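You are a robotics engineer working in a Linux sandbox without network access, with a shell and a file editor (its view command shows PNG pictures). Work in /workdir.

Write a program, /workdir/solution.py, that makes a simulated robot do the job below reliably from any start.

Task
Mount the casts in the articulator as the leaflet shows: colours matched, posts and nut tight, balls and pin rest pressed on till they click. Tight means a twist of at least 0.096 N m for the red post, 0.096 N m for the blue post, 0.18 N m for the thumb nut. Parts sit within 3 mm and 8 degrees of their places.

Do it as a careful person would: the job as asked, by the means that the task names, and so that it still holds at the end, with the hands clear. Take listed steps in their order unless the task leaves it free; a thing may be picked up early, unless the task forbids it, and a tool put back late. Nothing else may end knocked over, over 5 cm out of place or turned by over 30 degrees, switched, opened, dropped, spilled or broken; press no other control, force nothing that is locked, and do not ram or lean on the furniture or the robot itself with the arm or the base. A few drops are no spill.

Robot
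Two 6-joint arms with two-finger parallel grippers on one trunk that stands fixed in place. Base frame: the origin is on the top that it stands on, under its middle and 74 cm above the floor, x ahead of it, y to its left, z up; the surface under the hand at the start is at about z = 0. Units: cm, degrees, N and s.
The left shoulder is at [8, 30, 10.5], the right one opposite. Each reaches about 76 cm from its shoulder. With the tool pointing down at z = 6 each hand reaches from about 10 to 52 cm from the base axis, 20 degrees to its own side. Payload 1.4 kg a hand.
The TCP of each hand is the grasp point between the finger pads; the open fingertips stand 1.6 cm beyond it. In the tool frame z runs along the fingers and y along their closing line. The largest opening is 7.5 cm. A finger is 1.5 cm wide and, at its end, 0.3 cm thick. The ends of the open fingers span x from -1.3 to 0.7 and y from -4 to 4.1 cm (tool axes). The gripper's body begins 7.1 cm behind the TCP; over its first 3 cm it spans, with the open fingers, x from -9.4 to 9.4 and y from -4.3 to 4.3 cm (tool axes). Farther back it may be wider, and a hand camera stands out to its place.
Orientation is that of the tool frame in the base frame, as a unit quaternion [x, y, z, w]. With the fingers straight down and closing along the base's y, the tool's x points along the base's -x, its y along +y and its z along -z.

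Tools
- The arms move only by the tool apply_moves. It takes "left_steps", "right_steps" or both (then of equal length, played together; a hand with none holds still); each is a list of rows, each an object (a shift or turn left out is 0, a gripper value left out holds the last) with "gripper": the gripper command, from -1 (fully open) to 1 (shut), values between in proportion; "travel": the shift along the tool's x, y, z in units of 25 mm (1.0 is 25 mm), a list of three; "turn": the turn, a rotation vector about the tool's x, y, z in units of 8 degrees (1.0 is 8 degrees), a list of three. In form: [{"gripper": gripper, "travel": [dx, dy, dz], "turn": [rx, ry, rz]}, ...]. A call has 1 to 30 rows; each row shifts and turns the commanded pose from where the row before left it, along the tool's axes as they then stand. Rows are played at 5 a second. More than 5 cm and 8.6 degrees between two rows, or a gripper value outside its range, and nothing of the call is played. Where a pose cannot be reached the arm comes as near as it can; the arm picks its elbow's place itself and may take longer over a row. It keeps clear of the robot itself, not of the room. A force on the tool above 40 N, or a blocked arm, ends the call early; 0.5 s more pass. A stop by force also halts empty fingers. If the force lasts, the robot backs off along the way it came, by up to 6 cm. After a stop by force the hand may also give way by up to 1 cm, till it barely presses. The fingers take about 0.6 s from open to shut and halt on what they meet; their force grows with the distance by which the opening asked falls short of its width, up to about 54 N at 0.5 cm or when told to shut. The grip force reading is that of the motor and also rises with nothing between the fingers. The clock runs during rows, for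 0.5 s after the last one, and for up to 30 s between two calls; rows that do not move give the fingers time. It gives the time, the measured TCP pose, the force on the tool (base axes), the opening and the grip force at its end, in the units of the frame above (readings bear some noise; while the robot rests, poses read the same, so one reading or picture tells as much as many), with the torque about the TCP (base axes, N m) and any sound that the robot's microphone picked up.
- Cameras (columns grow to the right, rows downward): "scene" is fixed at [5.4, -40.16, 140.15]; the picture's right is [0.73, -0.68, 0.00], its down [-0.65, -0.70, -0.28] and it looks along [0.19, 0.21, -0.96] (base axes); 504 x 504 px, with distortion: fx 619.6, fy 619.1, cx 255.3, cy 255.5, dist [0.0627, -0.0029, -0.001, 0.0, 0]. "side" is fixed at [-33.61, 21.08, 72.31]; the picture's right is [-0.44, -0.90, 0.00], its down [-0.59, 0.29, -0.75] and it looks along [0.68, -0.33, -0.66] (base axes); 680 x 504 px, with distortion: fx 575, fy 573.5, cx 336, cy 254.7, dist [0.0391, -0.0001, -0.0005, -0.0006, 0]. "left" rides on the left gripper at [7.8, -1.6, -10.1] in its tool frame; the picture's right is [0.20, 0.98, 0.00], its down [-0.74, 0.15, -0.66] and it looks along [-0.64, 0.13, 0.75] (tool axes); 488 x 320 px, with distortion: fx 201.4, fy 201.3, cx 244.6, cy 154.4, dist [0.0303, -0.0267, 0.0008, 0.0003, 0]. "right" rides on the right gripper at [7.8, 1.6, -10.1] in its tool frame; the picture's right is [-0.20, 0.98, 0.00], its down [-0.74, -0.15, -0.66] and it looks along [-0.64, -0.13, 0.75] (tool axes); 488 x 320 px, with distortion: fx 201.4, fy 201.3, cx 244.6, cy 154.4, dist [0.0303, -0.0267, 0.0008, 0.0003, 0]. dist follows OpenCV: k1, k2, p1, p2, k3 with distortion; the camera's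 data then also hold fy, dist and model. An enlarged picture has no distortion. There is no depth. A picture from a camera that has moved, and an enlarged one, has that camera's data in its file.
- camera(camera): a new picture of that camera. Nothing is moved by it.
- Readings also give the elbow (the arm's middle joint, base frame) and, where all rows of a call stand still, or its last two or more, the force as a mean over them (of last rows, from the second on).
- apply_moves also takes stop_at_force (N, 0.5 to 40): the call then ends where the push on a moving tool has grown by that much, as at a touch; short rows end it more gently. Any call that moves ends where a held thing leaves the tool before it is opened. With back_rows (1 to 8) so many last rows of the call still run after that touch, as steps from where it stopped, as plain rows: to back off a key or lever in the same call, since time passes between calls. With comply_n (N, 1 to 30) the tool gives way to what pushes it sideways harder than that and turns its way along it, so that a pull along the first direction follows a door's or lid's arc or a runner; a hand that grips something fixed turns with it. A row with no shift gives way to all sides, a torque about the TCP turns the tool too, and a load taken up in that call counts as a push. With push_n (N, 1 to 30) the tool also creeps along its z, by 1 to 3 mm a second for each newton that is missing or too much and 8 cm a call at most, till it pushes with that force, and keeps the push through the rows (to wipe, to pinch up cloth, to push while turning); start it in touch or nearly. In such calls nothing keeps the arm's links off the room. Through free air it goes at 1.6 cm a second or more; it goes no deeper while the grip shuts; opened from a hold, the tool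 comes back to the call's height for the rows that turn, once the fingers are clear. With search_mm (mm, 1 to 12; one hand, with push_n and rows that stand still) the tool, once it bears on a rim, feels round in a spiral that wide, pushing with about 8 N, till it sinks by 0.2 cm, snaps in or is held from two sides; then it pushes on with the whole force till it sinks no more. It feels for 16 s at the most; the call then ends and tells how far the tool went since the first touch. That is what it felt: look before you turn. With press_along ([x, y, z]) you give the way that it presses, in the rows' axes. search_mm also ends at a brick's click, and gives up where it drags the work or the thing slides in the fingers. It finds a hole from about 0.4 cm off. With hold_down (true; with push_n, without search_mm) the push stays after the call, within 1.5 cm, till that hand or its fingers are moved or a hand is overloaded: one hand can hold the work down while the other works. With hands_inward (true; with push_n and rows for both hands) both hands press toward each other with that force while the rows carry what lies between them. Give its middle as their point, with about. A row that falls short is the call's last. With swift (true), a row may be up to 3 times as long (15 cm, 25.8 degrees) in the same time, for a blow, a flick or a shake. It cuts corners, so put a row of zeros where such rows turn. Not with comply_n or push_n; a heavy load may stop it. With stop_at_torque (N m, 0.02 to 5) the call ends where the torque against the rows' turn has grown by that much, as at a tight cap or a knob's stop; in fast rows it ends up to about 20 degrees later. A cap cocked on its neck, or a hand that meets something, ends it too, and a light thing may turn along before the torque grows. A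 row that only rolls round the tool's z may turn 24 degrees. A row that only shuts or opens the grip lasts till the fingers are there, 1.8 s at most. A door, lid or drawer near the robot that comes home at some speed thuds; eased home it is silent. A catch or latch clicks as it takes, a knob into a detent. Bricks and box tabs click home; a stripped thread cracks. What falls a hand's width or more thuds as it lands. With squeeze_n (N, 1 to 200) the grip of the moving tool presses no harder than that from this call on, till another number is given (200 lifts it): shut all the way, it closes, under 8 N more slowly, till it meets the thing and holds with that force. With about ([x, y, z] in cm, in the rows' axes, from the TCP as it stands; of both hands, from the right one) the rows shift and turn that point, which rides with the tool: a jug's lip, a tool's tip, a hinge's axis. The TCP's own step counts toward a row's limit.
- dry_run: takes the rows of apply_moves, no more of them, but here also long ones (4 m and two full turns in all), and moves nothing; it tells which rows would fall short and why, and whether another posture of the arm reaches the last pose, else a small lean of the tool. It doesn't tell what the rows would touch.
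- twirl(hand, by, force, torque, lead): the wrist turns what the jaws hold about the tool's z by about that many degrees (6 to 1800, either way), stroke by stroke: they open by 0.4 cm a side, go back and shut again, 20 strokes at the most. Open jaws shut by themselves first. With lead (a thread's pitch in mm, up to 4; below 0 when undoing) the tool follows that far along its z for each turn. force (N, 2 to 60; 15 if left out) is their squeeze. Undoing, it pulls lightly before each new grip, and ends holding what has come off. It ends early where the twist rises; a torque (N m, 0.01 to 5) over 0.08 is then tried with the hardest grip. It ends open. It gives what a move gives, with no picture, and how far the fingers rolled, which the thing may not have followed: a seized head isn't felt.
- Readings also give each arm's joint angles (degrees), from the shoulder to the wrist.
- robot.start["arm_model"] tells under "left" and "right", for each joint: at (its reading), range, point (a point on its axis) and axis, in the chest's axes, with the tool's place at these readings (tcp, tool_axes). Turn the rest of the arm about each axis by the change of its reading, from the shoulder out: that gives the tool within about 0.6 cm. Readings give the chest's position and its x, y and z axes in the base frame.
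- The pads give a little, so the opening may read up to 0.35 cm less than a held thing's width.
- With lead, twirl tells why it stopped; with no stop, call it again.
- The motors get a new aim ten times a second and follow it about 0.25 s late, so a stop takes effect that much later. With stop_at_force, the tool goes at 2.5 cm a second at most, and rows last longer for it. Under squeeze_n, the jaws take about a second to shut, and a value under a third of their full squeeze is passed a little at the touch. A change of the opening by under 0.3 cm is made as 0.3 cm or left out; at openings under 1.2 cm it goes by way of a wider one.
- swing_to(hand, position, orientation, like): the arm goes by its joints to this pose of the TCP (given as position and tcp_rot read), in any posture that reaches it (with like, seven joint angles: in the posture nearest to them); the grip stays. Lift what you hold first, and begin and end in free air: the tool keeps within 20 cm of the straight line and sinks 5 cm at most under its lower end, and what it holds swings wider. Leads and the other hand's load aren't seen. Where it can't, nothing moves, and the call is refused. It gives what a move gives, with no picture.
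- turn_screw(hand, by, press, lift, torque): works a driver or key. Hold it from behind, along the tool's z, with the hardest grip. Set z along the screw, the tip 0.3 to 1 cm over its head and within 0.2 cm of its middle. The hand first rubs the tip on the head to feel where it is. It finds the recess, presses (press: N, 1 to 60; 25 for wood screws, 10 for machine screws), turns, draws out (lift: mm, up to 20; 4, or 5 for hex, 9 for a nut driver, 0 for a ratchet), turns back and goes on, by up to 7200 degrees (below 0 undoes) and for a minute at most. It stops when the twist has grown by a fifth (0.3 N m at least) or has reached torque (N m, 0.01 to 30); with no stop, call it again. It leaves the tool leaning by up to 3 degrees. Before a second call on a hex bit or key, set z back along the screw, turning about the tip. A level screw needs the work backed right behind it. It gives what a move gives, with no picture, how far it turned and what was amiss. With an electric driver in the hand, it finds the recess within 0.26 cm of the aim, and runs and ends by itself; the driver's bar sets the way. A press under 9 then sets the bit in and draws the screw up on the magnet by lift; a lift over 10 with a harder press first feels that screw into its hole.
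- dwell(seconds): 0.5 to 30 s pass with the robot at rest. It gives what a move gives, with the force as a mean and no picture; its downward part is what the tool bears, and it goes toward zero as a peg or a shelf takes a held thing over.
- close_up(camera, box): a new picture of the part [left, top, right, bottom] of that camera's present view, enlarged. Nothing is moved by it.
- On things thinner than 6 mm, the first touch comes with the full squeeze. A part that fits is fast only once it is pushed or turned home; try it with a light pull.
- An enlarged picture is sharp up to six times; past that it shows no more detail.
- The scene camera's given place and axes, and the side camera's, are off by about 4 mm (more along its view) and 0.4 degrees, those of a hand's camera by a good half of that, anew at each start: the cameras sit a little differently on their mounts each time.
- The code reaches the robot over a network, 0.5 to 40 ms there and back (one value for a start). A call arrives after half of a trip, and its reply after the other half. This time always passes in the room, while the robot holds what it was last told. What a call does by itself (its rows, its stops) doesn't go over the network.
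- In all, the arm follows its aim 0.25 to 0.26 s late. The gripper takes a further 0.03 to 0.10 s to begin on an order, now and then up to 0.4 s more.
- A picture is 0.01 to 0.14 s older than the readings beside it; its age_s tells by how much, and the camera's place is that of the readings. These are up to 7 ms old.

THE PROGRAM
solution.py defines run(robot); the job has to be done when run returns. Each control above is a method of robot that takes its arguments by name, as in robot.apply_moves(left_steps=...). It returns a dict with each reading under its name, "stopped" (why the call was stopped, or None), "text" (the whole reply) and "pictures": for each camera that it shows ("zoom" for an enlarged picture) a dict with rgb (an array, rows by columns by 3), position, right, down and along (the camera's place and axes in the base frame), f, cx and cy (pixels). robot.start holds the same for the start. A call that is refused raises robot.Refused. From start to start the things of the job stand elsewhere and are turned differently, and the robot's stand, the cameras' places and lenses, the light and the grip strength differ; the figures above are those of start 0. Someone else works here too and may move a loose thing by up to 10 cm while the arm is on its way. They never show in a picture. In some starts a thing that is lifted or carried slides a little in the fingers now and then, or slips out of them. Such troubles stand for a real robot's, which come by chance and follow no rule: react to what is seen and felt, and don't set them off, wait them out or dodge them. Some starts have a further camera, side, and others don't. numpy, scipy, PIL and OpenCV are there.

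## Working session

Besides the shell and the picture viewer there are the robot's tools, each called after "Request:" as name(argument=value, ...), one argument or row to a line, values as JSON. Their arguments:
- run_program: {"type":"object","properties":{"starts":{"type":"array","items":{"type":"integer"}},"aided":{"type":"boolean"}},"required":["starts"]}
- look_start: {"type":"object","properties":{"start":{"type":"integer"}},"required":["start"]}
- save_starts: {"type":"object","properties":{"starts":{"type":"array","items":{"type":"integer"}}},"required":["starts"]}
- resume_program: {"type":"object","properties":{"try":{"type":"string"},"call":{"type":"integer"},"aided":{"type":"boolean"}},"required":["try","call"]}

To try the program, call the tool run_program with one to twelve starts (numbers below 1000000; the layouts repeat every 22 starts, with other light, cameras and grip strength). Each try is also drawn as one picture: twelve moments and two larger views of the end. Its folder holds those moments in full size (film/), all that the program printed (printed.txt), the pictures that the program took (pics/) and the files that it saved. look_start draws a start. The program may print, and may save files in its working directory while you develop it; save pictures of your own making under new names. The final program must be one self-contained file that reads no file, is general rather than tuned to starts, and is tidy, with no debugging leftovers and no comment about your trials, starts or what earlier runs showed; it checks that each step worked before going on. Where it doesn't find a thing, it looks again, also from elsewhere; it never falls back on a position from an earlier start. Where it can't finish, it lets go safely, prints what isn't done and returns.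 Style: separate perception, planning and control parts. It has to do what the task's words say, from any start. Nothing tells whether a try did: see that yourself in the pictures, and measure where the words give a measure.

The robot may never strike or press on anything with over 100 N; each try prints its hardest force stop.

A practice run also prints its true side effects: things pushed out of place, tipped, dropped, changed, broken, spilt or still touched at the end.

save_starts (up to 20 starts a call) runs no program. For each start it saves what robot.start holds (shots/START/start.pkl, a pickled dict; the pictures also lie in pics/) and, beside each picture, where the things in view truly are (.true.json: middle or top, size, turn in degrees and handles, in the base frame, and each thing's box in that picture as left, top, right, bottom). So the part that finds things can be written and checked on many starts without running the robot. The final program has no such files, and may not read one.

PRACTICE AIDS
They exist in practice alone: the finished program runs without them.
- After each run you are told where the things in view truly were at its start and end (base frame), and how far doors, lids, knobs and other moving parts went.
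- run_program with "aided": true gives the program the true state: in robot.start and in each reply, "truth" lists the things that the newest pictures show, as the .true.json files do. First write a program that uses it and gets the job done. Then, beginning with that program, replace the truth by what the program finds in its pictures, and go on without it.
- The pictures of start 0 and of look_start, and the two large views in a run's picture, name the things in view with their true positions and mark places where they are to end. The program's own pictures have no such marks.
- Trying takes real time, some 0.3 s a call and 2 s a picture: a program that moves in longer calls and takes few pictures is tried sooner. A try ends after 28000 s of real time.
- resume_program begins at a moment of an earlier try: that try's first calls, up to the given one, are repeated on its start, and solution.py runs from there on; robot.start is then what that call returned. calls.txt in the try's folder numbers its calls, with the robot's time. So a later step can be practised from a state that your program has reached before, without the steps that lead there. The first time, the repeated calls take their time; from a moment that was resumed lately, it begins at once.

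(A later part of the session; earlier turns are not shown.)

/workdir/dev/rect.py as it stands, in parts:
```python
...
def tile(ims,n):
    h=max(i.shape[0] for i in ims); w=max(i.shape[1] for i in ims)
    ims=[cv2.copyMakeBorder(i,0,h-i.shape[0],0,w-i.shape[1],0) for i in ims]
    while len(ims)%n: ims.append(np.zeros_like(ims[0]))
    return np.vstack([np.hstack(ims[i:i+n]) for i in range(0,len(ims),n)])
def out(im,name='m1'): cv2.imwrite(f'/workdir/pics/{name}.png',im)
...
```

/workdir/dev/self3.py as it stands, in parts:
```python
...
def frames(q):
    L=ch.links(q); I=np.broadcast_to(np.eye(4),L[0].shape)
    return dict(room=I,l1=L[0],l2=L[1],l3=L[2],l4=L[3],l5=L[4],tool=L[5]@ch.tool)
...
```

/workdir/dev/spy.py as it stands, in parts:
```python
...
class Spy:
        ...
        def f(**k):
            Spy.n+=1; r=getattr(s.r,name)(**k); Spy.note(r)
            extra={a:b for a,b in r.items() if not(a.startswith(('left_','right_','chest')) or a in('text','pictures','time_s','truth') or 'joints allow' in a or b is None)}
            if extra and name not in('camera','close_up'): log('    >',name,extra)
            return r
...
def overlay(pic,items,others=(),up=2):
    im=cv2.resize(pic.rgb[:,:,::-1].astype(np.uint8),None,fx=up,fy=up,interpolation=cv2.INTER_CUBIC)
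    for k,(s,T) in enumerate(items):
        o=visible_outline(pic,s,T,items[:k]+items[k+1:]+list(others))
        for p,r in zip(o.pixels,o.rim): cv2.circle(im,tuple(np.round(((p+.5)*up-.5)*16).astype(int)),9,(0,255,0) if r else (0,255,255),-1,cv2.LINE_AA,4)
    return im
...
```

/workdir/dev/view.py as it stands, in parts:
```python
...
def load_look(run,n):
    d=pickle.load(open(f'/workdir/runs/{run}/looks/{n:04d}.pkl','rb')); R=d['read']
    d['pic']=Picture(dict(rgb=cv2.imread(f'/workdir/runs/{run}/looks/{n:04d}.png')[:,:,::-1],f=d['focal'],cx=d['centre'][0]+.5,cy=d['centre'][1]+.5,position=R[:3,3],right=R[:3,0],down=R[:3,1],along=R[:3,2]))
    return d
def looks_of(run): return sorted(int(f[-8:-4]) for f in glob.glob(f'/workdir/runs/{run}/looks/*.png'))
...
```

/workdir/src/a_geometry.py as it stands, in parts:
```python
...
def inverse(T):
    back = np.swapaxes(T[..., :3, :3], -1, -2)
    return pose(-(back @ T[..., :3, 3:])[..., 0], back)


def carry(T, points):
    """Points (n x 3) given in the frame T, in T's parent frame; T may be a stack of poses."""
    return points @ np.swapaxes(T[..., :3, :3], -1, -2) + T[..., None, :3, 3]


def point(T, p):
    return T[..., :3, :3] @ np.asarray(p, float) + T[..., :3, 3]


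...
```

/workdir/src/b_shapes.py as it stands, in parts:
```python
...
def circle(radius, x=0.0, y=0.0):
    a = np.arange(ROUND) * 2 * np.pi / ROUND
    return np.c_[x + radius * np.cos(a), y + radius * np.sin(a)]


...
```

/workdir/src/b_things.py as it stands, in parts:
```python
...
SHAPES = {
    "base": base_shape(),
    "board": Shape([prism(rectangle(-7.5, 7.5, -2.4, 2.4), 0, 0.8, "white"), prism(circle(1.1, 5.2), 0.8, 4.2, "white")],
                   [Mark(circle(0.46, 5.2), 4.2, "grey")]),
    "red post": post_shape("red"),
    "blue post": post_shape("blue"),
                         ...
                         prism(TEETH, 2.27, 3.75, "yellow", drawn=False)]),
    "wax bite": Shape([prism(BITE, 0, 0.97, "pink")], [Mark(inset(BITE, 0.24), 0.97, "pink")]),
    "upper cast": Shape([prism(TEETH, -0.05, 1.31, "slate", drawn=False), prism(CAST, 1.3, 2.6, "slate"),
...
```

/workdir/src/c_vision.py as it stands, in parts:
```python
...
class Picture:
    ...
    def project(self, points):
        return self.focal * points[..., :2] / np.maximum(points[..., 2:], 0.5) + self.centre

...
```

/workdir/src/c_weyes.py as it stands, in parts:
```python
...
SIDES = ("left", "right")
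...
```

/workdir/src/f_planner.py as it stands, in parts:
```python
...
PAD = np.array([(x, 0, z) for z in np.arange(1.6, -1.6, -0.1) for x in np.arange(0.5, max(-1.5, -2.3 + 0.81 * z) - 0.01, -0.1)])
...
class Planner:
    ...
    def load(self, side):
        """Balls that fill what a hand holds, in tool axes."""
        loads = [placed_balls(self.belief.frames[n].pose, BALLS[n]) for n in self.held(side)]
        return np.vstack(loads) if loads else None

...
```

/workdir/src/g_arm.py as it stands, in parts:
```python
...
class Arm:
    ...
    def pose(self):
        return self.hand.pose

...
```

View /workdir/pics/m1.png

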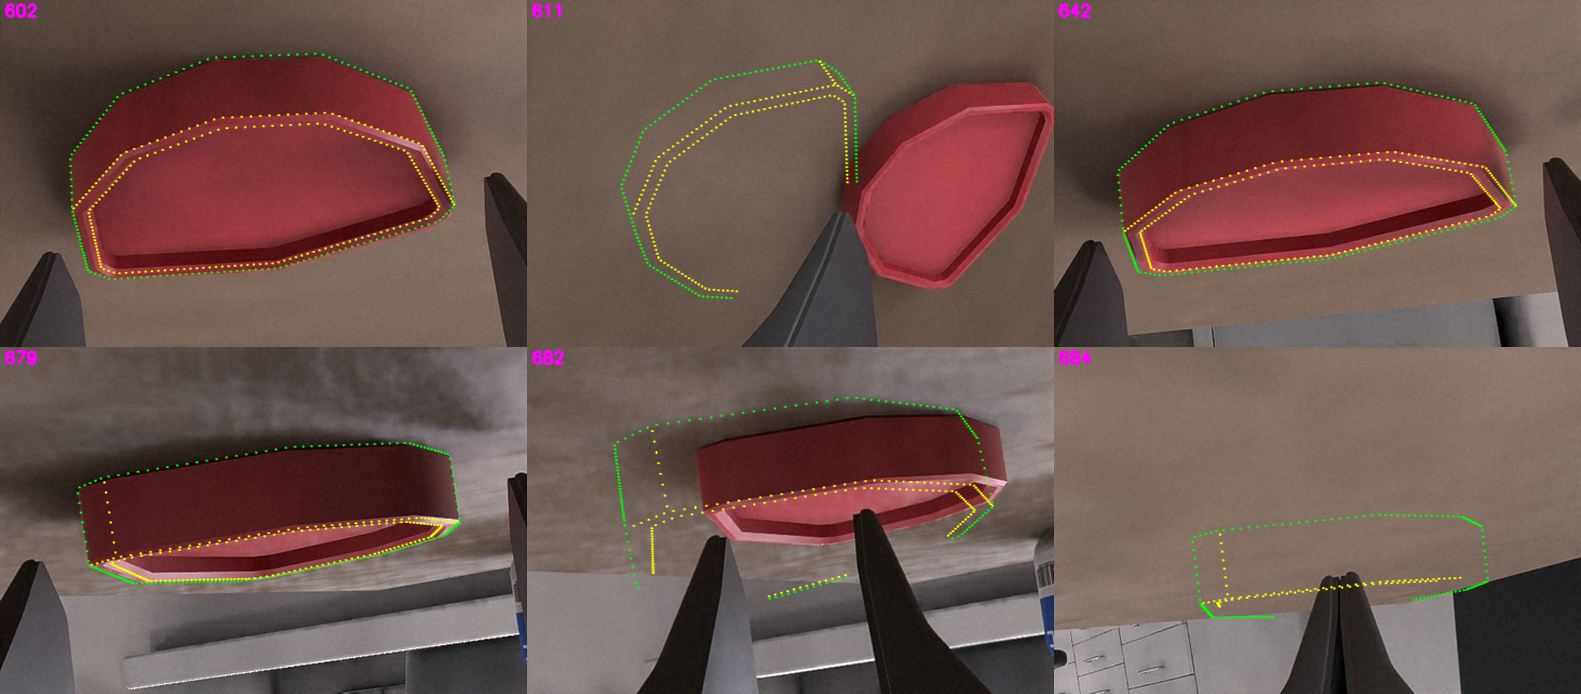

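```bash
cd /workdir; sed -n 1,99p src/b_things.py; grep -h "plan leg" -A0 runs/03[56]_start*/log.txt >/dev/null; for d in runs/03[56]_start*; do echo $d $(sed -n '/do wax bite/,/DONE wax/p' $d/log.txt | grep -E "take|fingers.*squeeze|in hand" | sed 's/^\[[^]]*\]//; s/|//g; s/take//; s/wax bite//; s/{.*}//' | head -6 | tr -s ' \n' ' '); done
```

```text
def key_block(z, colour):
    return prism(mirrored((0.85, -0.9), (1.35, 0.9)), z, z + 0.6, colour, top=0.12)


def base_shape():
    plates = [prism(outline, 0.3, 1.5, "grey", 0.1, 0.1)
              for outline in (rectangle(-7.4, 7.4, 4.1, 7.5, 0.8), rectangle(-3.2, 3.2, -8.8, 4.4, 1.2))]
    studs = [prism(circle(0.3, x, 5.8), 1.5, 2.7, "grey", 0.08) for x in (-5.5, 5.5)]
    discs = [Mark(circle(1.3, x, 5.8), 1.5, colour) for x, colour in ((-5.5, "red"), (5.5, "blue"))]
    return Shape(plates + studs + [key_block(1.5, "grey"), prism(circle(0.5, 0, -6.8), 1.5, 2.2, "grey", 0.12)], discs)


def post_shape(colour):
    return Shape([prism(circle(0.9), 0, 6.75, colour), prism(circle(0.44), 6.75, 8.8, "grey", 0.12)])


def ball_shape(colour):
    return Shape([prism(circle(0.89), 0.03, 1.3, colour)], [Mark(circle(0.57), 0.03, colour, -1)], (1.88 * Z, 0.7))


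def plate_shape(colour, top):
    return Shape([prism(circle(2.8), 0, 0.97, colour), top], [Mark(mirrored((0, -2.52), (0.42, -1.79)), 1.0, "white")])


def upper_arm_shape():
    sockets = [prism(rectangle(x, x + 2.57, 4.5, 7.07, 0.25), 0, 1.58, "black") for x in (-6.8, 4.23)]
    bars = [prism(rectangle(-1.19, 1.19, -5.77, 4.6), 0.36, 1.18, "grey"),
            prism(rectangle(-4.23, 4.23, 4.6, 6.96), 0.36, 1.18, "grey")]
    holes = [Mark(circle(0.35), 1.18, "black"), Mark(circle(0.34, 0, -6.8), 1.58, "black")]
    return Shape(sockets + bars + [prism(circle(1.08, 0, -6.8), 0, 1.58, "grey")], holes)


CAST = mirrored((1.27, -2.8), (2.64, -1.19), (3.33, 1.77), (2.635, 2.79))
TEETH = mirrored((0.8, -2.0), (2.0, -1.2), (2.7, 0.2), (3.05, 1.7), (2.8, 2.2))
BITE = mirrored((0, -2.74), (1.45, -2.37), (2.7, -1.14), (3.3, 1.05), (3.04, 1.55), (0, 2.35))
SHAPES = {
    "base": base_shape(),
    "board": Shape([prism(rectangle(-7.5, 7.5, -2.4, 2.4), 0, 0.8, "white"), prism(circle(1.1, 5.2), 0.8, 4.2, "white")],
                   [Mark(circle(0.46, 5.2), 4.2, "grey")]),
    "red post": post_shape("red"),
    "blue post": post_shape("blue"),
    "beam": Shape([prism(rectangle(-6.82, 6.82, -1.1, 1.1, 0.52), 0, 0.95, "grey")],
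                  [Mark(circle(0.51, x), 0.97, "black") for x in (-5.5, 5.5)]),
    "red ball": ball_shape("red"),
    "blue ball": ball_shape("blue"),
    "green plate": plate_shape("green", key_block(0.99, "green")),
    "pin rest": Shape([prism(circle(1.5), 0, 1.12, "white")], [Mark(circle(0.5), 1.2, "grey")]),
    "lower cast": Shape([prism(inset(CAST, 0.08), 0, 1.2, "white"), prism(CAST, 1.2, 2.28, "yellow"),
                         prism(TEETH, 2.27, 3.75, "yellow", drawn=False)]),
    "wax bite": Shape([prism(BITE, 0, 0.97, "pink")], [Mark(inset(BITE, 0.24), 0.97, "pink")]),
    "upper cast": Shape([prism(TEETH, -0.05, 1.31, "slate", drawn=False), prism(CAST, 1.3, 2.6, "slate"),
                         prism(inset(CAST, 0.03), 2.6, 3.68, "white"), key_block(3.69, "white")]),
    "orange plate": plate_shape("orange", prism(circle(0.29), 0.97, 3.0, "grey", 0.08)),
    "upper arm": upper_arm_shape(),
    "incisal pin": Shape([prism(circle(0.3), 0, 10.0, "grey"), prism(circle(0.71), 10.0, 11.58, "grey")]),
    "thumb nut": Shape([prism(circle(1.38), 0.55, 1.56, "black"), prism(circle(0.8), 0, 0.55, "black", drawn=False)],
                       [Mark(circle(0.42), 1.62, "black")]),
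    "leaflet": Shape([prism(rectangle(-21, 21, 0, 30.3), -0.4, 0, "paper")]),
    "wax box": Shape([prism(rectangle(-9, 9, -4.5, 4.5), 0, 4, "red")], [Mark(rectangle(-9, 9, -4.5, -0.6), 4, "white")]),
    "putty tub": Shape([prism(circle(4.5), 0, 1.3, "white"), prism(circle(4.5), 1.3, 5.8, "blue", 0.4),
                        prism(circle(4.1), 5.8, 7.5, "blue")]),
}
SCENERY = ("leaflet", "wax box", "putty tub")
IN_BOARD = {"red post": pose((-5.2, 0, 0.8)), "blue post": pose((0, 0, 0.8)), "incisal pin": pose((5.2, 0, 1.2))}
ROUND_PARTS = {"red post", "blue post", "red ball", "blue ball", "pin rest", "incisal pin", "thumb nut", "putty tub"}


def lies(T):
    return abs(T[2, 2]) < 0.45


def lying_pose(name, x, y, yaw, nod=0):
    """A round part on its side, with its middle over (x, y) and its top towards yaw, dipped by nod degrees."""
    shape = SHAPES[name]
    T = pose((x, y, 0), rot(yaw * Z) @ rot((nod + (87.6 if name == "incisal pin" else 90)) * DEG * Y)) @ pose(-shape.centre)
    return shifted(T, -carry(T, shape.corners)[:, 2].min() * Z)


def stances(name):
    """The ways in which a thing may rest on the table, with its middle over the origin."""
    upright = pose(rotation=rot(60 * DEG * X * (name == "leaflet")))
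    upright = shifted(upright, -point(upright, SHAPES[name].centre) * (1, 1, 0))
    lying = lying_pose(name, 0, 0, 0)
    if "ball" in name:
        return [lying, lying_pose(name, 0, 0, 0, 17), upright]
    return [lying] if name == "incisal pin" else [lying, upright] if "post" in name else [upright]


def hand_shape(opening, margin=0.2):
    """The fingers and the hand's body, a little enlarged: they hide what is behind them."""
    def finger(side):
        rings = [level(rectangle(left - margin, 0.55 + margin,
                                 *sorted((side * (opening / 2 - margin / 2), side * (opening / 2 + thick + margin)))), z)
                 for z, left, thick in ((-4.7, -9.4, 2.4), (1.6 + margin, -1.0, 0.3))]
        return Solid(np.array(rings), "black", drawn=False)

    return Shape([finger(1), finger(-1), prism(rectangle(-9.4, 1, -6.5, 6.5), -8, -4.5, "black")])
runs/035_start0
runs/035_start1 right grip(tilt 0) fingers 6.67 6.5 in hand [ 0.13 -0.06 0.18 -1.17 -0.33 -0.86]
runs/035_start16 right grip(tilt 10) fingers 6.7 6.2 in hand [ 0.03 -0.03 -0.09 -1.06 -0.42 -0.72]
runs/035_start2 right grip(tilt 0 skew -20) fingers 5.25 6.1 in hand [ 0.04 0.05 -0.05 1.24 -0.74 -17.56] right grip(tilt 0) fingers 5.28 3.6 in hand [-0.15 0.03 -0.15 0.38 -0.14 -0.44]
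runs/035_start3 right grip(tilt 0) fingers 5.28 4.0 in hand [-0.07 -0.03 -0.12 0.49 -0.38 0.53] right grip(tilt -30) fingers 6.68 6.1 in hand [-0.02 -0.03 -0.26 0.74 -1.06 0.42]
runs/035_start4 right grip(tilt 20) left grip(tilt -10) fingers 5.25 7.5 in hand [ 0.01 -0.04 0.04 0.09 -0.22 -0.21] left grip(tilt 10) fingers 6.7 7.2
runs/035_start5 right grip(tilt -10) fingers 5.26 8.3 in hand [ 0.05 0.03 0.05 -0.34 -0.39 -0.25] left grip(tilt -30) fingers 6.69 6.3 in hand [-0.03 -0.02 -0.23 0.26 -1.11 0.35]
runs/035_start9 left grip(tilt -10) fingers 6.71 6.6 in hand [ 0.03 -0. -0.12 0.04 -0.03 0.47]
runs/036_start0
runs/036_start1 right grip(tilt 0) fingers 6.7 6.3 in hand [ 0.05 -0. 0.22 0.23 -0.2 0.2 ]
runs/036_start10 right grip(tilt 20) fingers 5.28 6.0 in hand [-0.02 -0.05 -0.02 -0.25 -0.23 0.07] left grip(tilt 10) fingers 6.69 6.1 in hand [-0.02 0. -0.09 -0.08 -0.3 -0.67]
runs/036_start11 left grip(tilt -10) fingers 6.7 7.9 in hand [-0.08 0.05 -0.07 -0.16 0.12 -0.2 ]
runs/036_start4 left grip(tilt -10) fingers 5.29 6.3 in hand [-0.1 -0.04 -0.08 -0.51 -0.49 0.28] left grip(tilt 10) fingers 6.7 7.8 in hand [-0.1 0.02 -0.14 -0.15 -0.07 -0.04]
runs/036_start50 left grip(tilt -30) fingers 6.68 6.6 in hand [ 0.02 -0.04 -0.24 -0.36 -1.22 -0.02]
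runs/036_start51 right grip(tilt -30) fingers 0.0 41.7 TROUBLE in : the fingers missed the @ ['take'] right grip(tilt -30) right grip(tilt -40) fingers 0.0 17.7
runs/036_start8 right grip(tilt 0) fingers 5.27 7.4 right grip(tilt 10) fingers 5.27 6.7 in hand [-0.01 -0. -0.12 0.46 -0.13 0.26] left grip(tilt 0)
```

```bash
cd /workdir; cat dev/view.py; cat src/c_weyes.py | sed -n 1,141p
```

```text
"""view.py run call[,call..] [cols] [raw]: overlays of saved looks -> pics/m1.png"""
import sys,glob
src=''.join(open(f).read() for f in sorted(glob.glob('/workdir/src/*.py')))+open('/workdir/dev/spy.py').read()
exec(compile(src,'sol','exec'))
sys.path.insert(0,'/workdir/dev')
from rect import tile,out
def load_look(run,n):
    d=pickle.load(open(f'/workdir/runs/{run}/looks/{n:04d}.pkl','rb')); R=d['read']
    d['pic']=Picture(dict(rgb=cv2.imread(f'/workdir/runs/{run}/looks/{n:04d}.png')[:,:,::-1],f=d['focal'],cx=d['centre'][0]+.5,cy=d['centre'][1]+.5,position=R[:3,3],right=R[:3,0],down=R[:3,1],along=R[:3,2]))
    return d
def looks_of(run): return sorted(int(f[-8:-4]) for f in glob.glob(f'/workdir/runs/{run}/looks/*.png'))
if __name__=='__main__':
    run=sys.argv[1]; have=looks_of(run); ns=[]
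    for a in sys.argv[2].split(','):
        lo,hi=(a.split('-')*2)[:2]; ns+=[n for n in have if int(lo)<=n<=int(hi)]
    cols=int(sys.argv[3]) if len(sys.argv)>3 else 3; ims=[]
    for n in ns:
        d=load_look(run,n); up=1.6 if cols<=2 else 1.08 if cols==3 else .82
        if d['camera']=='scene': up*=.66
        im=overlay(d['pic'],[] if len(sys.argv)>4 else [(SHAPES[k],f.pose) for k,f in d['fits'].items()],[(hand_shape(w) if isinstance(w,float) else w,T) for w,T in d['hands']],up)
        cv2.putText(im,str(n),(4,16),0,.55,(255,0,255),2); ims.append(im)
    out(tile(ims,cols))


# ======================================================================================
# Perception: looking at known things
# ======================================================================================

SIDES = ("left", "right")
SURE_MATCH = 0.58
SURPRISING = 20
MAST_POSE = pose((0, 0, 9), rot(-19 * DEG * Y))
MAST = Blob(np.array([(0, 0, 2, 5.2), (0, 0, 7, 4.2)] + [(*point(MAST_POSE, k * Z), 2.2) for k in range(0, 90, 2)]))


class Eyes:
    """Takes enlarged pictures, fits the things in them and hands the result to the belief."""

    def __init__(self, robot, belief):
        self.robot, self.belief = robot, belief
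        self.lenses = {name: Picture(robot.start["pictures"][name]) for name in SIDES + ("scene",)}
        self.openings = {side: robot.start[f"{side}_grip_width"] for side in SIDES}
        self.viewpoints, self.random = {}, np.random.default_rng(0)
        belief.put("scene camera", None, self.lenses["scene"].read_pose, spread((0.35, 0.35, 0.6), 0.35))
        for side in SIDES:
            mount = inverse(reading_pose(robot.start, side)) @ self.lenses[side].read_pose
            belief.put(f"{side} camera", side, mount, spread((0.22, 0.22, 0.3), 0.3))

    def picture(self, camera, points, margin):
        """An enlarged picture around points of the room, with a margin in cm."""
        lens = self.lenses[camera]
        seen = carry(inverse(self.belief.pose(f"{camera} camera")), points)
        pixels = lens.project(seen).clip(0, lens.size)
        reach = (pixels.max(0) - pixels.min(0)) / 2 + margin * lens.focal / max(np.median(seen[:, 2]), 5)
        half = lens.size / 2 * np.clip((2 * reach / lens.size).max(), 1 / 6, 0.995)
        middle = np.clip((pixels.max(0) + pixels.min(0)) / 2, half + 0.1, lens.size - half - 0.1)
        reply = self.robot.close_up(camera=camera, box=np.r_[middle - half, middle + half].tolist())
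        return Picture(reply["pictures"]["zoom"])

    def whole_picture(self, camera):
        reply = self.robot.close_up(camera=camera, box=[0, 0, *self.lenses[camera].size.tolist()])
        return Picture(reply["pictures"]["zoom"])

    def look(self, camera, names, focus=None):
        """Look at the named things, or at points of them; returns how well each one matched."""
        if focus is None:
            focus = np.vstack([carry(self.belief.pose(n), SHAPES[n].corners) for n in names])
        doubt = np.sqrt(self.belief.expect(names, f"{camera} camera")[1].diagonal().reshape(-1, 6)[:, :3].sum(1).max())
        return self.study(self.picture(camera, focus, 0.7 + 2.5 * doubt), camera, names)

    def arms_in(self, camera):
        """What hides things from a camera: the arms' shapes, with their poses in its frame."""
        back = inverse(self.belief.pose(f"{camera} camera"))
        shapes = [(hand_shape(self.openings[side]), back @ self.belief.pose(side)) for side in SIDES]
        shapes.append((MAST, back))
        for side, hand in self.belief.hands.items():
            if side != camera:
                balls = arm_balls(hand, side, hand.joints, self.openings[side])
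                shapes.append((Blob(balls[(balls[:, 3] > 1.4) | (balls[:, 3] == 0.9)] + (0, 0, 0, 0.3)), back))
        return shapes

    def study(self, picture, camera, names):
        fits = self.fit(picture, camera, names)
        self.absorb(camera, fits, names[0])
        return fits

    def fit(self, picture, camera, names):
        """Fit the named things, and the other parts in view, to a picture."""
        belief, frame = self.belief, f"{camera} camera"
        back = inverse(belief.pose(frame))
        known = {n: back @ belief.pose(n) for n in belief.known(SHAPES)}
        fitted = [n for n, T in known.items() if n in names or n not in SCENERY and shows(picture, SHAPES[n], T)]
        fitted = sorted(fitted, key=lambda n: (n not in names, -SHAPES[n].radius))[:max(len(names), 7)]
        others = self.arms_in(camera) + [(SHAPES[n], T) for n, T in known.items() if n not in fitted]
        shapes, (poses, covariance) = [SHAPES[n] for n in fitted], belief.expect(fitted, frame)
        covariance = covariance + block_diag(*map(leeway, shapes, poses))
        named = [k for k, n in enumerate(fitted) if n in names]
        groups = [[k for k, n in enumerate(fitted) if belief.root(n) != camera]] + [[k] for k in named]
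        best = None
        for widen, scatter in self._searches(covariance):
            doubt = widen ** 2 * covariance
            start = scatter * self.random.multivariate_normal(np.zeros(len(doubt)), doubt, check_valid="ignore", method="eigh")
            fits = fit_shapes(picture, shapes, poses, doubt, others, groups, start)
            score = sum(f.length * (f.match - 0.3) for f in fits) / (1 + 0.04 * widen)
            if best is None or score > best[0]:
                best = score, fits
            if all(best[1][k].match > SURE_MATCH or best[1][k].length < 12 * (k > 0) for k in named):
                break
        return dict(zip(fitted, best[1]))

    @staticmethod
    def _searches(covariance):
        """For each search in turn: how much wider than the doubt it is, and how far off it sets out."""
        turn = np.sqrt(covariance.diagonal().reshape(-1, 6)[:, 3:].sum(1).max())
        count = 10 if turn > 4.5 * DEG else 3 if turn > 3 * DEG else 0
        return [(1, 0), (3, 0)] + [(1, 0.8)] * count

    def absorb(self, camera, fits, subject):
        """Hand fits to the belief. Like views err alike, so each thing has an image that is a little off it.

        A surprising fit counts only for the subject of the look and for things that plainly match.
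        """
        belief, frame, findings = self.belief, f"{camera} camera", {}
        fits = {name: fit for name, fit in fits.items() if fit.good}
        for name, fit in fits.items():
            image, eye = f"{name} as {camera} sees it", inverse(fit.pose)[:3, 3]
            if image not in belief.frames:
                belief.put(image, name, np.eye(4), np.zeros((6, 6)))
            change = norm(eye - self.viewpoints.get(image, -1e3 * eye)) / norm(eye - SHAPES[name].centre)
            self.viewpoints[image] = eye
            offness = np.linalg.inv(fit.information / 4 + np.linalg.inv(leeway(SHAPES[name], fit.pose)))
            belief.fade(image, 0.97 * np.exp(-change / 0.6), offness)
            findings[name] = image, frame, fit.pose, fit.information, fit.gradient
        for name, fit in fits.items():
            plain = fit.match > SURE_MATCH and (name == subject or belief.frames[name].parent is None and fit.length > 8)
            for size in 0.05 * 1.6 ** np.arange(8):
                if belief.surprise(*findings[name]) < SURPRISING:
                    break
                if not plain:
                    del findings[name]
                    break
                if belief.frames[name].parent or lies(belief.pose(name)):
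                    belief.loosen(name, spread(size, 12 * size))
                else:
                    belief.stir(name, size, 4 * size)
                if camera in SIDES and belief.frames[name].parent is None:
                    belief.shake(camera, size)
        if findings:
            belief.absorb(list(findings.values()))


def leeway(shape, T):
    """How far off a shape at the pose T in a camera's frame may seem to be; most of all in its distance."""
    sight = inverse(T)[:3, 3] - shape.centre
    covariance = spread(0.06, 0.07 / shape.radius / DEG)
    covariance[:3, :3] += np.outer(sight, sight) * (0.06 / shape.radius) ** 2
    about_centre = adjoint(pose(shape.centre))
    return about_centre @ covariance @ about_centre.T


def shows(picture, shape, T):
    corners = carry(T, shape.corners[::3])
    return (picture.inside(picture.project(corners)) & (corners[:, 2] > 3)).mean() > 0.15
```

```bash
cd /workdir; cat > dev/padview.py <<'EOF'
"""padview.py run:call,... : draws the PAD model in hand-camera looks"""
import sys; sys.path.insert(0,'/workdir/dev')
from view import *
ims=[]
for a in sys.argv[1].split(','):
    run,n=a.split(':'); n=max(k for k in looks_of(run) if k<=int(n)); d=load_look(run,n); side=d['camera']
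    b,op,_=pickle.loads(d['state']); T=d['hands'][SIDES.index(side)][1]; up=1.6
    im=overlay(d['pic'],[(SHAPES[k],f.pose) for k,f in d['fits'].items()],[],up)
    for s in (-1,1):
        P=carry(T,PAD+(0,s*op[side]/2,0))
        for p in d['pic'].project(P[::3]): cv2.circle(im,tuple(np.round(((p+.5)*up-.5)*16).astype(int)),9,(255,128,0),-1,cv2.LINE_AA,4)
    nm=d['names'][0]; M=inverse(d['fits'][nm].pose)@T
    print(a,n,nm,'tool in part: apex',point(M,(.5,0,1.6)),'heel',point(M,(-1,0,1.6)),'mount',b.frames[side+' camera'].pose[:3,3])
    cv2.putText(im,a,(4,16),0,.55,(255,0,255),2); ims.append(im)
out(tile(ims,2))
EOF
grep -n "truth wax bite" runs/036_start50/log.txt runs/035_start5/log.txt | cut -c1-60; python3 dev/padview.py 036_start51:602,036_start51:642,036_start51:679,036_start51:684
```

```text
runs/036_start50/log.txt:465:[552 715s]   truth wax bite [12
runs/035_start5/log.txt:473:[554 739s]   truth wax bite [22.
runs/035_start5/log.txt:482:[561 752s]   truth wax bite [35.
runs/035_start5/log.txt:485:[564 754s]   truth wax bite [35.
runs/035_start5/log.txt:492:[577 770s]   truth wax bite [35.
036_start51:602 602 wax bite tool in part: apex [-0.09  0.95  0.31] heel [-0.09  2.25  1.06] mount [  7.94   1.54 -10.68]
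036_start51:642 642 wax bite tool in part: apex [-0.06  0.79  0.15] heel [-0.06  1.96  1.1 ] mount [  7.94   1.54 -10.67]
036_start51:679 679 wax bite tool in part: apex [ 0.03 -0.04  0.2 ] heel [-0.93  0.12  1.35] mount [  7.93   1.54 -10.67]
036_start51:684 684 wax bite tool in part: apex [-0.07 -0.19  0.3 ] heel [-1.   -0.22  1.48] mount [  7.93   1.54 -10.67]
```

View /workdir/pics/m1.png

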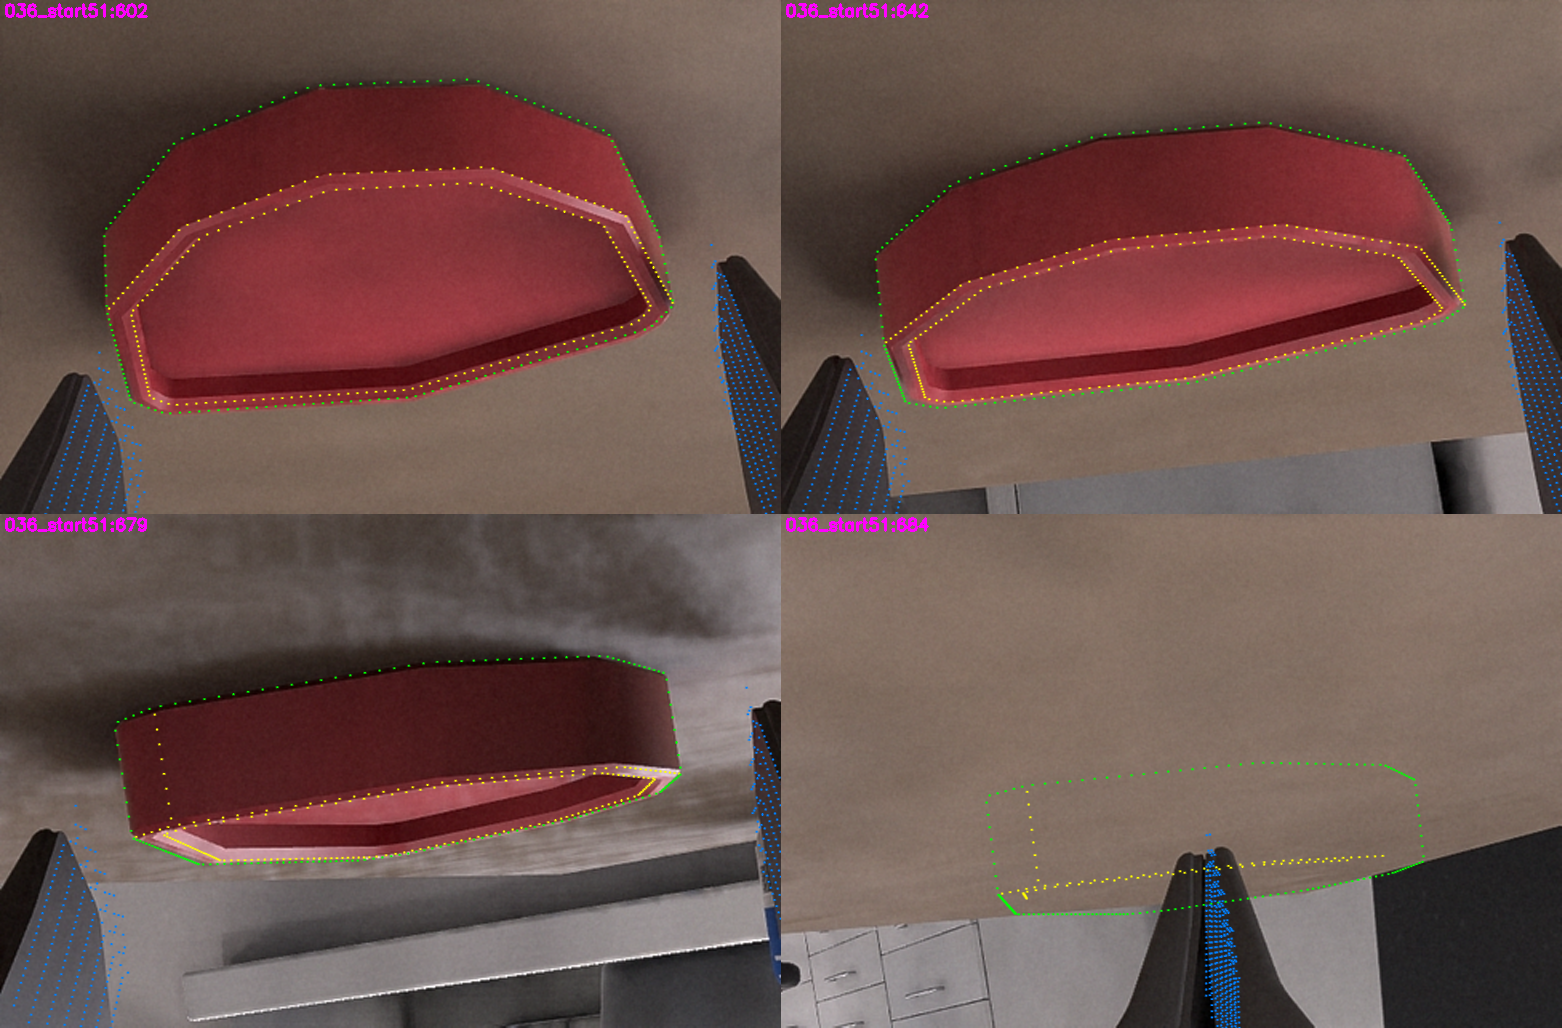

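```bash
cd /workdir; cat > dev/mounts.py <<'EOF'
import sys; sys.path.insert(0,'/workdir/dev')
from view import *
for r in sorted(glob.glob('/workdir/runs/03[56]_start*')):
    run=os.path.basename(r); L=looks_of(run); o=[]
    for n in (L[len(L)//8],L[-1]):
        d=pickle.load(open(f'{r}/looks/{n:04d}.pkl','rb')); b=pickle.loads(d['state'])[0]
        o+=[b.frames[s+' camera'].pose[:3,3]-(7.815,y,-10.05) for s,y in zip(SIDES,(-1.62,1.62))]
    print(run.ljust(12),'L',o[0],o[2],'R',o[1],o[3])
EOF
python3 dev/mounts.py; cat src/c_vision.py
```

```text
035_start0   L [ 0.1  -0.14  0.07] [ 0.1  -0.14  0.07] R [0.08 0.16 0.11] [ 0.14  0.23 -0.02]
035_start1   L [-0.18 -0.09  0.  ] [-0.2  -0.08 -0.24] R [-0.07  0.02  0.14] [ 0.34 -0.04 -0.42]
035_start16  L [ 0.2  -0.3  -0.03] [ 0.17 -0.31 -0.18] R [0.02 0.07 0.16] [-0.09 -0.18 -0.06]
035_start2   L [-0.03  0.03  0.23] [-0.09  0.06  0.18] R [0.03 0.06 0.13] [-0.07 -0.04  0.07]
035_start3   L [0.01 0.13 0.05] [-0.01  0.16  0.04] R [-0.04  0.05  0.07] [-0.52  0.03  0.31]
035_start4   L [-0.1   0.14  0.24] [-0.09  0.16  0.1 ] R [0.   0.07 0.13] [-0.2   0.02  0.4 ]
035_start5   L [ 0.02 -0.04 -0.19] [ 0.03 -0.04 -0.48] R [0.07 0.03 0.13] [-0.17  0.07 -0.17]
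035_start9   L [-0.14 -0.01  0.2 ] [-0.16 -0.01  0.1 ] R [0.09 0.03 0.11] [-0.   -0.23 -0.18]
036_start0   L [0.1  0.06 0.17] [0.1  0.07 0.17] R [0.14 0.25 0.1 ] [0.14 0.24 0.05]
036_start1   L [-0.17 -0.07  0.1 ] [-0.21 -0.08 -0.19] R [ 0.37  0.06 -0.01] [ 0.36 -0.05 -0.39]
036_start10  L [-0.2   0.13  0.11] [-0.21  0.15  0.2 ] R [0.14 0.01 0.05] [-0.04 -0.04  0.07]
036_start11  L [0.05 0.2  0.02] [-0.03  0.25  0.25] R [ 0.03 -0.09  0.04] [ 0.03 -0.12 -0.06]
036_start4   L [-0.08  0.16  0.09] [-0.1   0.14  0.14] R [-0.15  0.01  0.18] [-0.18  0.02  0.19]
036_start50  L [-0.15  0.02  0.17] [-0.21  0.03  0.17] R [ 0.19  0.03 -0.17] [ 0.18 -0.01 -0.35]
036_start51  L [ 0.16 -0.24 -0.01] [ 0.15 -0.21  0.11] R [ 0.14  0.   -0.05] [ 0.12 -0.08 -0.61]
036_start8   L [-0.05 -0.26  0.13] [-0.08 -0.22  0.24] R [-0.08  0.29  0.04] [-0.2   0.3  -0.14]
# ======================================================================================
# Perception: fitting shapes to pictures
# ======================================================================================


class Picture:
    """A picture without distortion, and the pose that the robot gives for its camera."""

    def __init__(self, data):
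        self.rgb = np.ascontiguousarray(data["rgb"], np.float32)
        self.size = np.array(self.rgb.shape[1::-1])
        self.focal, self.centre = data["f"], np.array([data["cx"], data["cy"]]) - 0.5
        self.read_pose = camera_pose(data)
        self._gradients = {}

    def project(self, points):
        return self.focal * points[..., :2] / np.maximum(points[..., 2:], 0.5) + self.centre

    def inside(self, pixels, border=3):
        return ((pixels > border) & (pixels < self.size - 1 - border)).all(-1)

    def gradients(self, blur):
        """The colour gradients along columns and rows, and the brightness, at one blur."""
        if blur not in self._gradients:
            soft = cv2.GaussianBlur(self.rgb, (0, 0), blur)
            slopes = [cv2.Sobel(soft, cv2.CV_32F, dx, 1 - dx, scale=1 / 8) for dx in (1, 0)]
            self._gradients[blur] = *slopes, cv2.GaussianBlur(self.rgb.mean(2), (0, 0), 2 * blur) + 25
        return self._gradients[blur]


def camera_pose(data):
    return pose(data["position"], rot(rotvec(np.array([data["right"], data["down"], data["along"]]).T)))


def sample(image, pixels):
    grid = np.ascontiguousarray(pixels, np.float32).reshape(pixels.shape[0], -1, 2)
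    return cv2.remap(image, grid, None, cv2.INTER_LINEAR, borderMode=cv2.BORDER_REPLICATE).reshape(
        pixels.shape[:-1] + image.shape[2:])


@dataclass
class Outline:
    """The edge points of a shape that a picture should show."""
    points: np.ndarray
    pixels: np.ndarray
    normals: np.ndarray
    weights: np.ndarray
    rim: np.ndarray
    swell: np.ndarray


def visible_outline(picture, shape, T, others=()):
    """The outline of a shape at pose T in the camera's frame; others (shape, pose) may hide it."""
    eye = inverse(T)[:3, 3]
    points, tangents, lengths, outward, rim = shape.outline(eye)
    placed = carry(T, points)
    pixels = picture.project(placed)
    shown = np.flatnonzero(picture.inside(pixels) & (placed[:, 2] > 2))
    for other, P in [(shape, T), *others]:
        probes = carry(inverse(P) @ T, points[shown] + 0.04 * outward[shown])
        its_eye, free = inverse(P)[:3, 3], np.ones(len(shown), bool)
        if (norm(np.cross(unit(probes - its_eye), other.centre - its_eye)) < other.radius).any():
            for solid in other.solids:
                free &= ~solid.blocks(its_eye, probes)
        shown = shown[free]
    along = (picture.project(placed[shown] + 0.01 * tangents[shown] @ T[:3, :3].T) - pixels[shown]) / 0.01
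    normals = unit(along)[:, ::-1] * (1, -1)
    outside = picture.project(placed[shown] + 0.01 * outward[shown] @ T[:3, :3].T) - pixels[shown]
    swell = (outside * normals).sum(1) / 0.01
    return Outline(points[shown], pixels[shown], normals, lengths[shown] * norm(along), rim[shown], swell)


def edge_candidates(picture, outline, reach, blur, count=4):
    """The strongest edges near each outline point: their offsets along its normal, and strengths."""
    gx, gy, brightness = picture.gradients(blur)
    step = max(0.5, blur / 2)
    offsets = np.arange(-np.ceil(reach / step) - 1, np.ceil(reach / step) + 2) * step
    n = outline.normals[:, None]
    t = n[..., ::-1] * (1, -1)
    places = outline.pixels[:, None] + offsets[:, None] * n
    dx, dy = (sum(sample(g, places + s * t) for s in (-1.5, 0, 1.5)) / 3 for g in (gx, gy))
    across, along = (norm(dx * v[..., :1] + dy * v[..., 1:]) for v in (n, t))
    left, middle, right = across[:, :-2], across[:, 1:-1], across[:, 2:]
    peak = (middle > left) & (middle >= right) & picture.inside(places[:, 1:-1], 1)
    contrast = np.maximum(across - 1.5 * along, 0)[:, 1:-1] * blur / sample(brightness, places[:, 1:-1])
    strength = np.where(peak, contrast ** 2 / (contrast ** 2 + 0.04 ** 2), 0)
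    exact = offsets[1:-1] + step * np.clip((right - left) / (2 * (2 * middle - left - right) + 1e-9), -0.5, 0.5)
    best = np.argsort(-strength * np.exp(-0.5 * (exact / reach) ** 2), 1)[:, :count]
    return np.take_along_axis(exact, best, 1), np.take_along_axis(strength, best, 1)


def edge_misses(picture, outline, candidates, T, width):
    """For the shape at pose T: each outline point's way to its edge, and the trust in that."""
    offsets, strengths = candidates
    moved = ((picture.project(carry(T, outline.points)) - outline.pixels) * outline.normals).sum(1)
    misses = offsets - moved[:, None]
    likely = strengths * np.exp(-0.5 * (misses / width) ** 2)
    total = likely.sum(1)
    return (likely * misses).sum(1) / (total + 1e-9), total / (total + 0.25)


def pixel_slopes(picture, points, normals, T):
    """How far points of a shape move along these directions of the picture with a step of T."""
    placed = carry(T, points)
    pull = picture.focal / placed[:, 2:] * np.c_[normals, -(normals * placed[:, :2]).sum(1) / placed[:, 2]] @ T[:3, :3]
    return np.c_[pull, np.cross(points, pull)]


def best_shift(picture, outlines, covariance):
    """The shift in the picture that lays outlines best on its edges, given the shift's covariance."""
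    pixels, normals, weights = (np.concatenate([getattr(o, k) for o in outlines]) for k in ("pixels", "normals", "weights"))
    gx, gy, brightness = picture.gradients(1.5)
    doubled = np.stack([(gx * gx - gy * gy).sum(2), 2 * (gx * gy).sum(2)], -1)
    doubled /= (norm(doubled) + (0.03 * brightness) ** 2)[..., None]
    reach = int(np.clip(3.5 * np.sqrt(covariance.diagonal().max()), 4, 160))
    field_ = cv2.GaussianBlur(doubled.astype(np.float32), (0, 0), np.clip(reach / 25, 1, 3))
    stamp = np.zeros_like(field_)
    columns, rows = np.round(pixels).astype(int).clip(0, picture.size - 1).T
    np.add.at(stamp, (rows, columns), weights[:, None] * np.c_[normals[:, 0] ** 2 - normals[:, 1] ** 2, 2 * normals.prod(1)])
    score = cv2.matchTemplate(cv2.copyMakeBorder(field_, *[reach] * 4, cv2.BORDER_CONSTANT), stamp, cv2.TM_CCORR)
    shifts = np.stack(np.meshgrid(*[np.arange(-reach, reach + 1.0)] * 2), -1)
    unlikely = (shifts @ np.linalg.inv(covariance + 4 * np.eye(2)) * shifts).sum(-1)
    return shifts.reshape(-1, 2)[(score / score.max() - 0.02 * unlikely).argmax()]


SWELL = 0.04


@dataclass
class Fit:
    """A shape's pose in the camera's frame, and what the picture alone says about a step from it."""
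    pose: np.ndarray
    information: np.ndarray
    gradient: np.ndarray
    match: float
    length: float

    @property
    def good(self):
        return self.match > 0.45 and self.length > 2


def first_guess(picture, outlines, poses, covariance, groups, scale):
    """Steps that shift each group of outlines in turn onto the picture's edges."""
    steps = np.zeros(len(covariance))
    for group in groups:
        group = [k for k in group if len(outlines[k].points) > 5]
        slope, total = np.zeros((2, len(steps))), sum(outlines[k].weights.sum() for k in group)
        for k in group:
            middle = np.tile(outlines[k].points.mean(0), (2, 1))
            slope[:, 6 * k:6 * k + 6] = pixel_slopes(picture, middle, np.eye(2), poses[k]) * outlines[k].weights.sum() / total
        doubt = slope @ covariance @ slope.T
        if np.sqrt(doubt.trace()) > 0.12 * scale:
            moved = [(outlines[k], poses[k] @ nudge(steps[6 * k:6 * k + 6])) for k in group]
            shift = best_shift(picture, [replace(o, pixels=picture.project(carry(T, o.points))) for o, T in moved], doubt)
            gain = covariance @ slope.T @ np.linalg.inv(doubt + (0.04 * scale) ** 2 * np.eye(2))
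            steps, covariance = steps + gain @ shift, covariance - gain @ slope @ covariance
    return steps


def fit_shapes(picture, shapes, poses, covariance, others=(), groups=(), start=None):
    """Fit shapes whose expected poses in the camera's frame have this joint covariance.

    Others (shape, pose) only hide them. The search sets out from the steps in start, and first
    shifts each group of shapes as a whole. A shape may look thicker or thinner by about SWELL,
    so its thickness says little about its distance.
    """
    count = len(shapes)
    steps = np.zeros((count, 6)) if start is None else start.reshape(count, 6).copy()

    def placed():
        return [T @ nudge(s) for T, s in zip(poses, steps)]

    def outlines():
        now = list(zip(shapes, placed()))
        return [visible_outline(picture, *now[k], now[:k] + now[k + 1:] + list(others)) for k in range(count)]

    def evidence(seen, found, width):
        information, gradient, trusts = np.zeros((count, 6, 6)), np.zeros((count, 6)), [np.zeros(0)] * count
        for k, (outline, candidates, T) in enumerate(zip(seen, found, placed())):
            if candidates is not None:
                miss, trusts[k] = edge_misses(picture, outline, candidates, T, width)
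                slope = np.c_[pixel_slopes(picture, outline.points, outline.normals, T), outline.swell]
                weighted = slope.T * trusts[k] * outline.weights / (25 * width ** 2)
                full, pull = weighted @ slope, weighted @ miss
                share = full[:6, 6] / (full[6, 6] + SWELL ** -2)
                information[k], gradient[k] = full[:6, :6] - np.outer(share, full[6, :6]), pull[:6] - share * pull[6]
        return information, gradient, trusts

    scale = picture.focal / np.mean([max(point(T, s.centre)[2], 5) for s, T in zip(shapes, poses)])
    if groups:
        steps += first_guess(picture, outlines(), placed(), covariance, groups, scale).reshape(count, 6)
    fine = float(np.clip(0.025 * scale, 0.7, 1.2))
    for width in (np.array([0.16, 0.09, 0.05, 0]) * scale).clip(fine):
        seen = outlines()
        blur = 1.0 if width < 3.5 else 1.5
        found = [edge_candidates(picture, o, 3 * width, blur) if len(o.points) else None for o in seen]
        for _ in range(5):
            information, gradient, _ = evidence(seen, found, width)
            information = block_diag(*information)
            pulled = gradient.ravel() + information @ steps.ravel()
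            steps = (covariance @ np.linalg.solve(np.eye(6 * count) + information @ covariance, pulled)).reshape(-1, 6)
    fits = []
    for outline, T, information, gradient, trust in zip(seen, placed(), *evidence(seen, found, fine)):
        weights = outline.weights * np.where(outline.rim, 1, 0.5)
        match = float(trust @ weights / (weights.sum() + 1e-9) / 0.8)
        fits.append(Fit(T, information, gradient, match, outline.weights.sum() / scale))
    return fits
```

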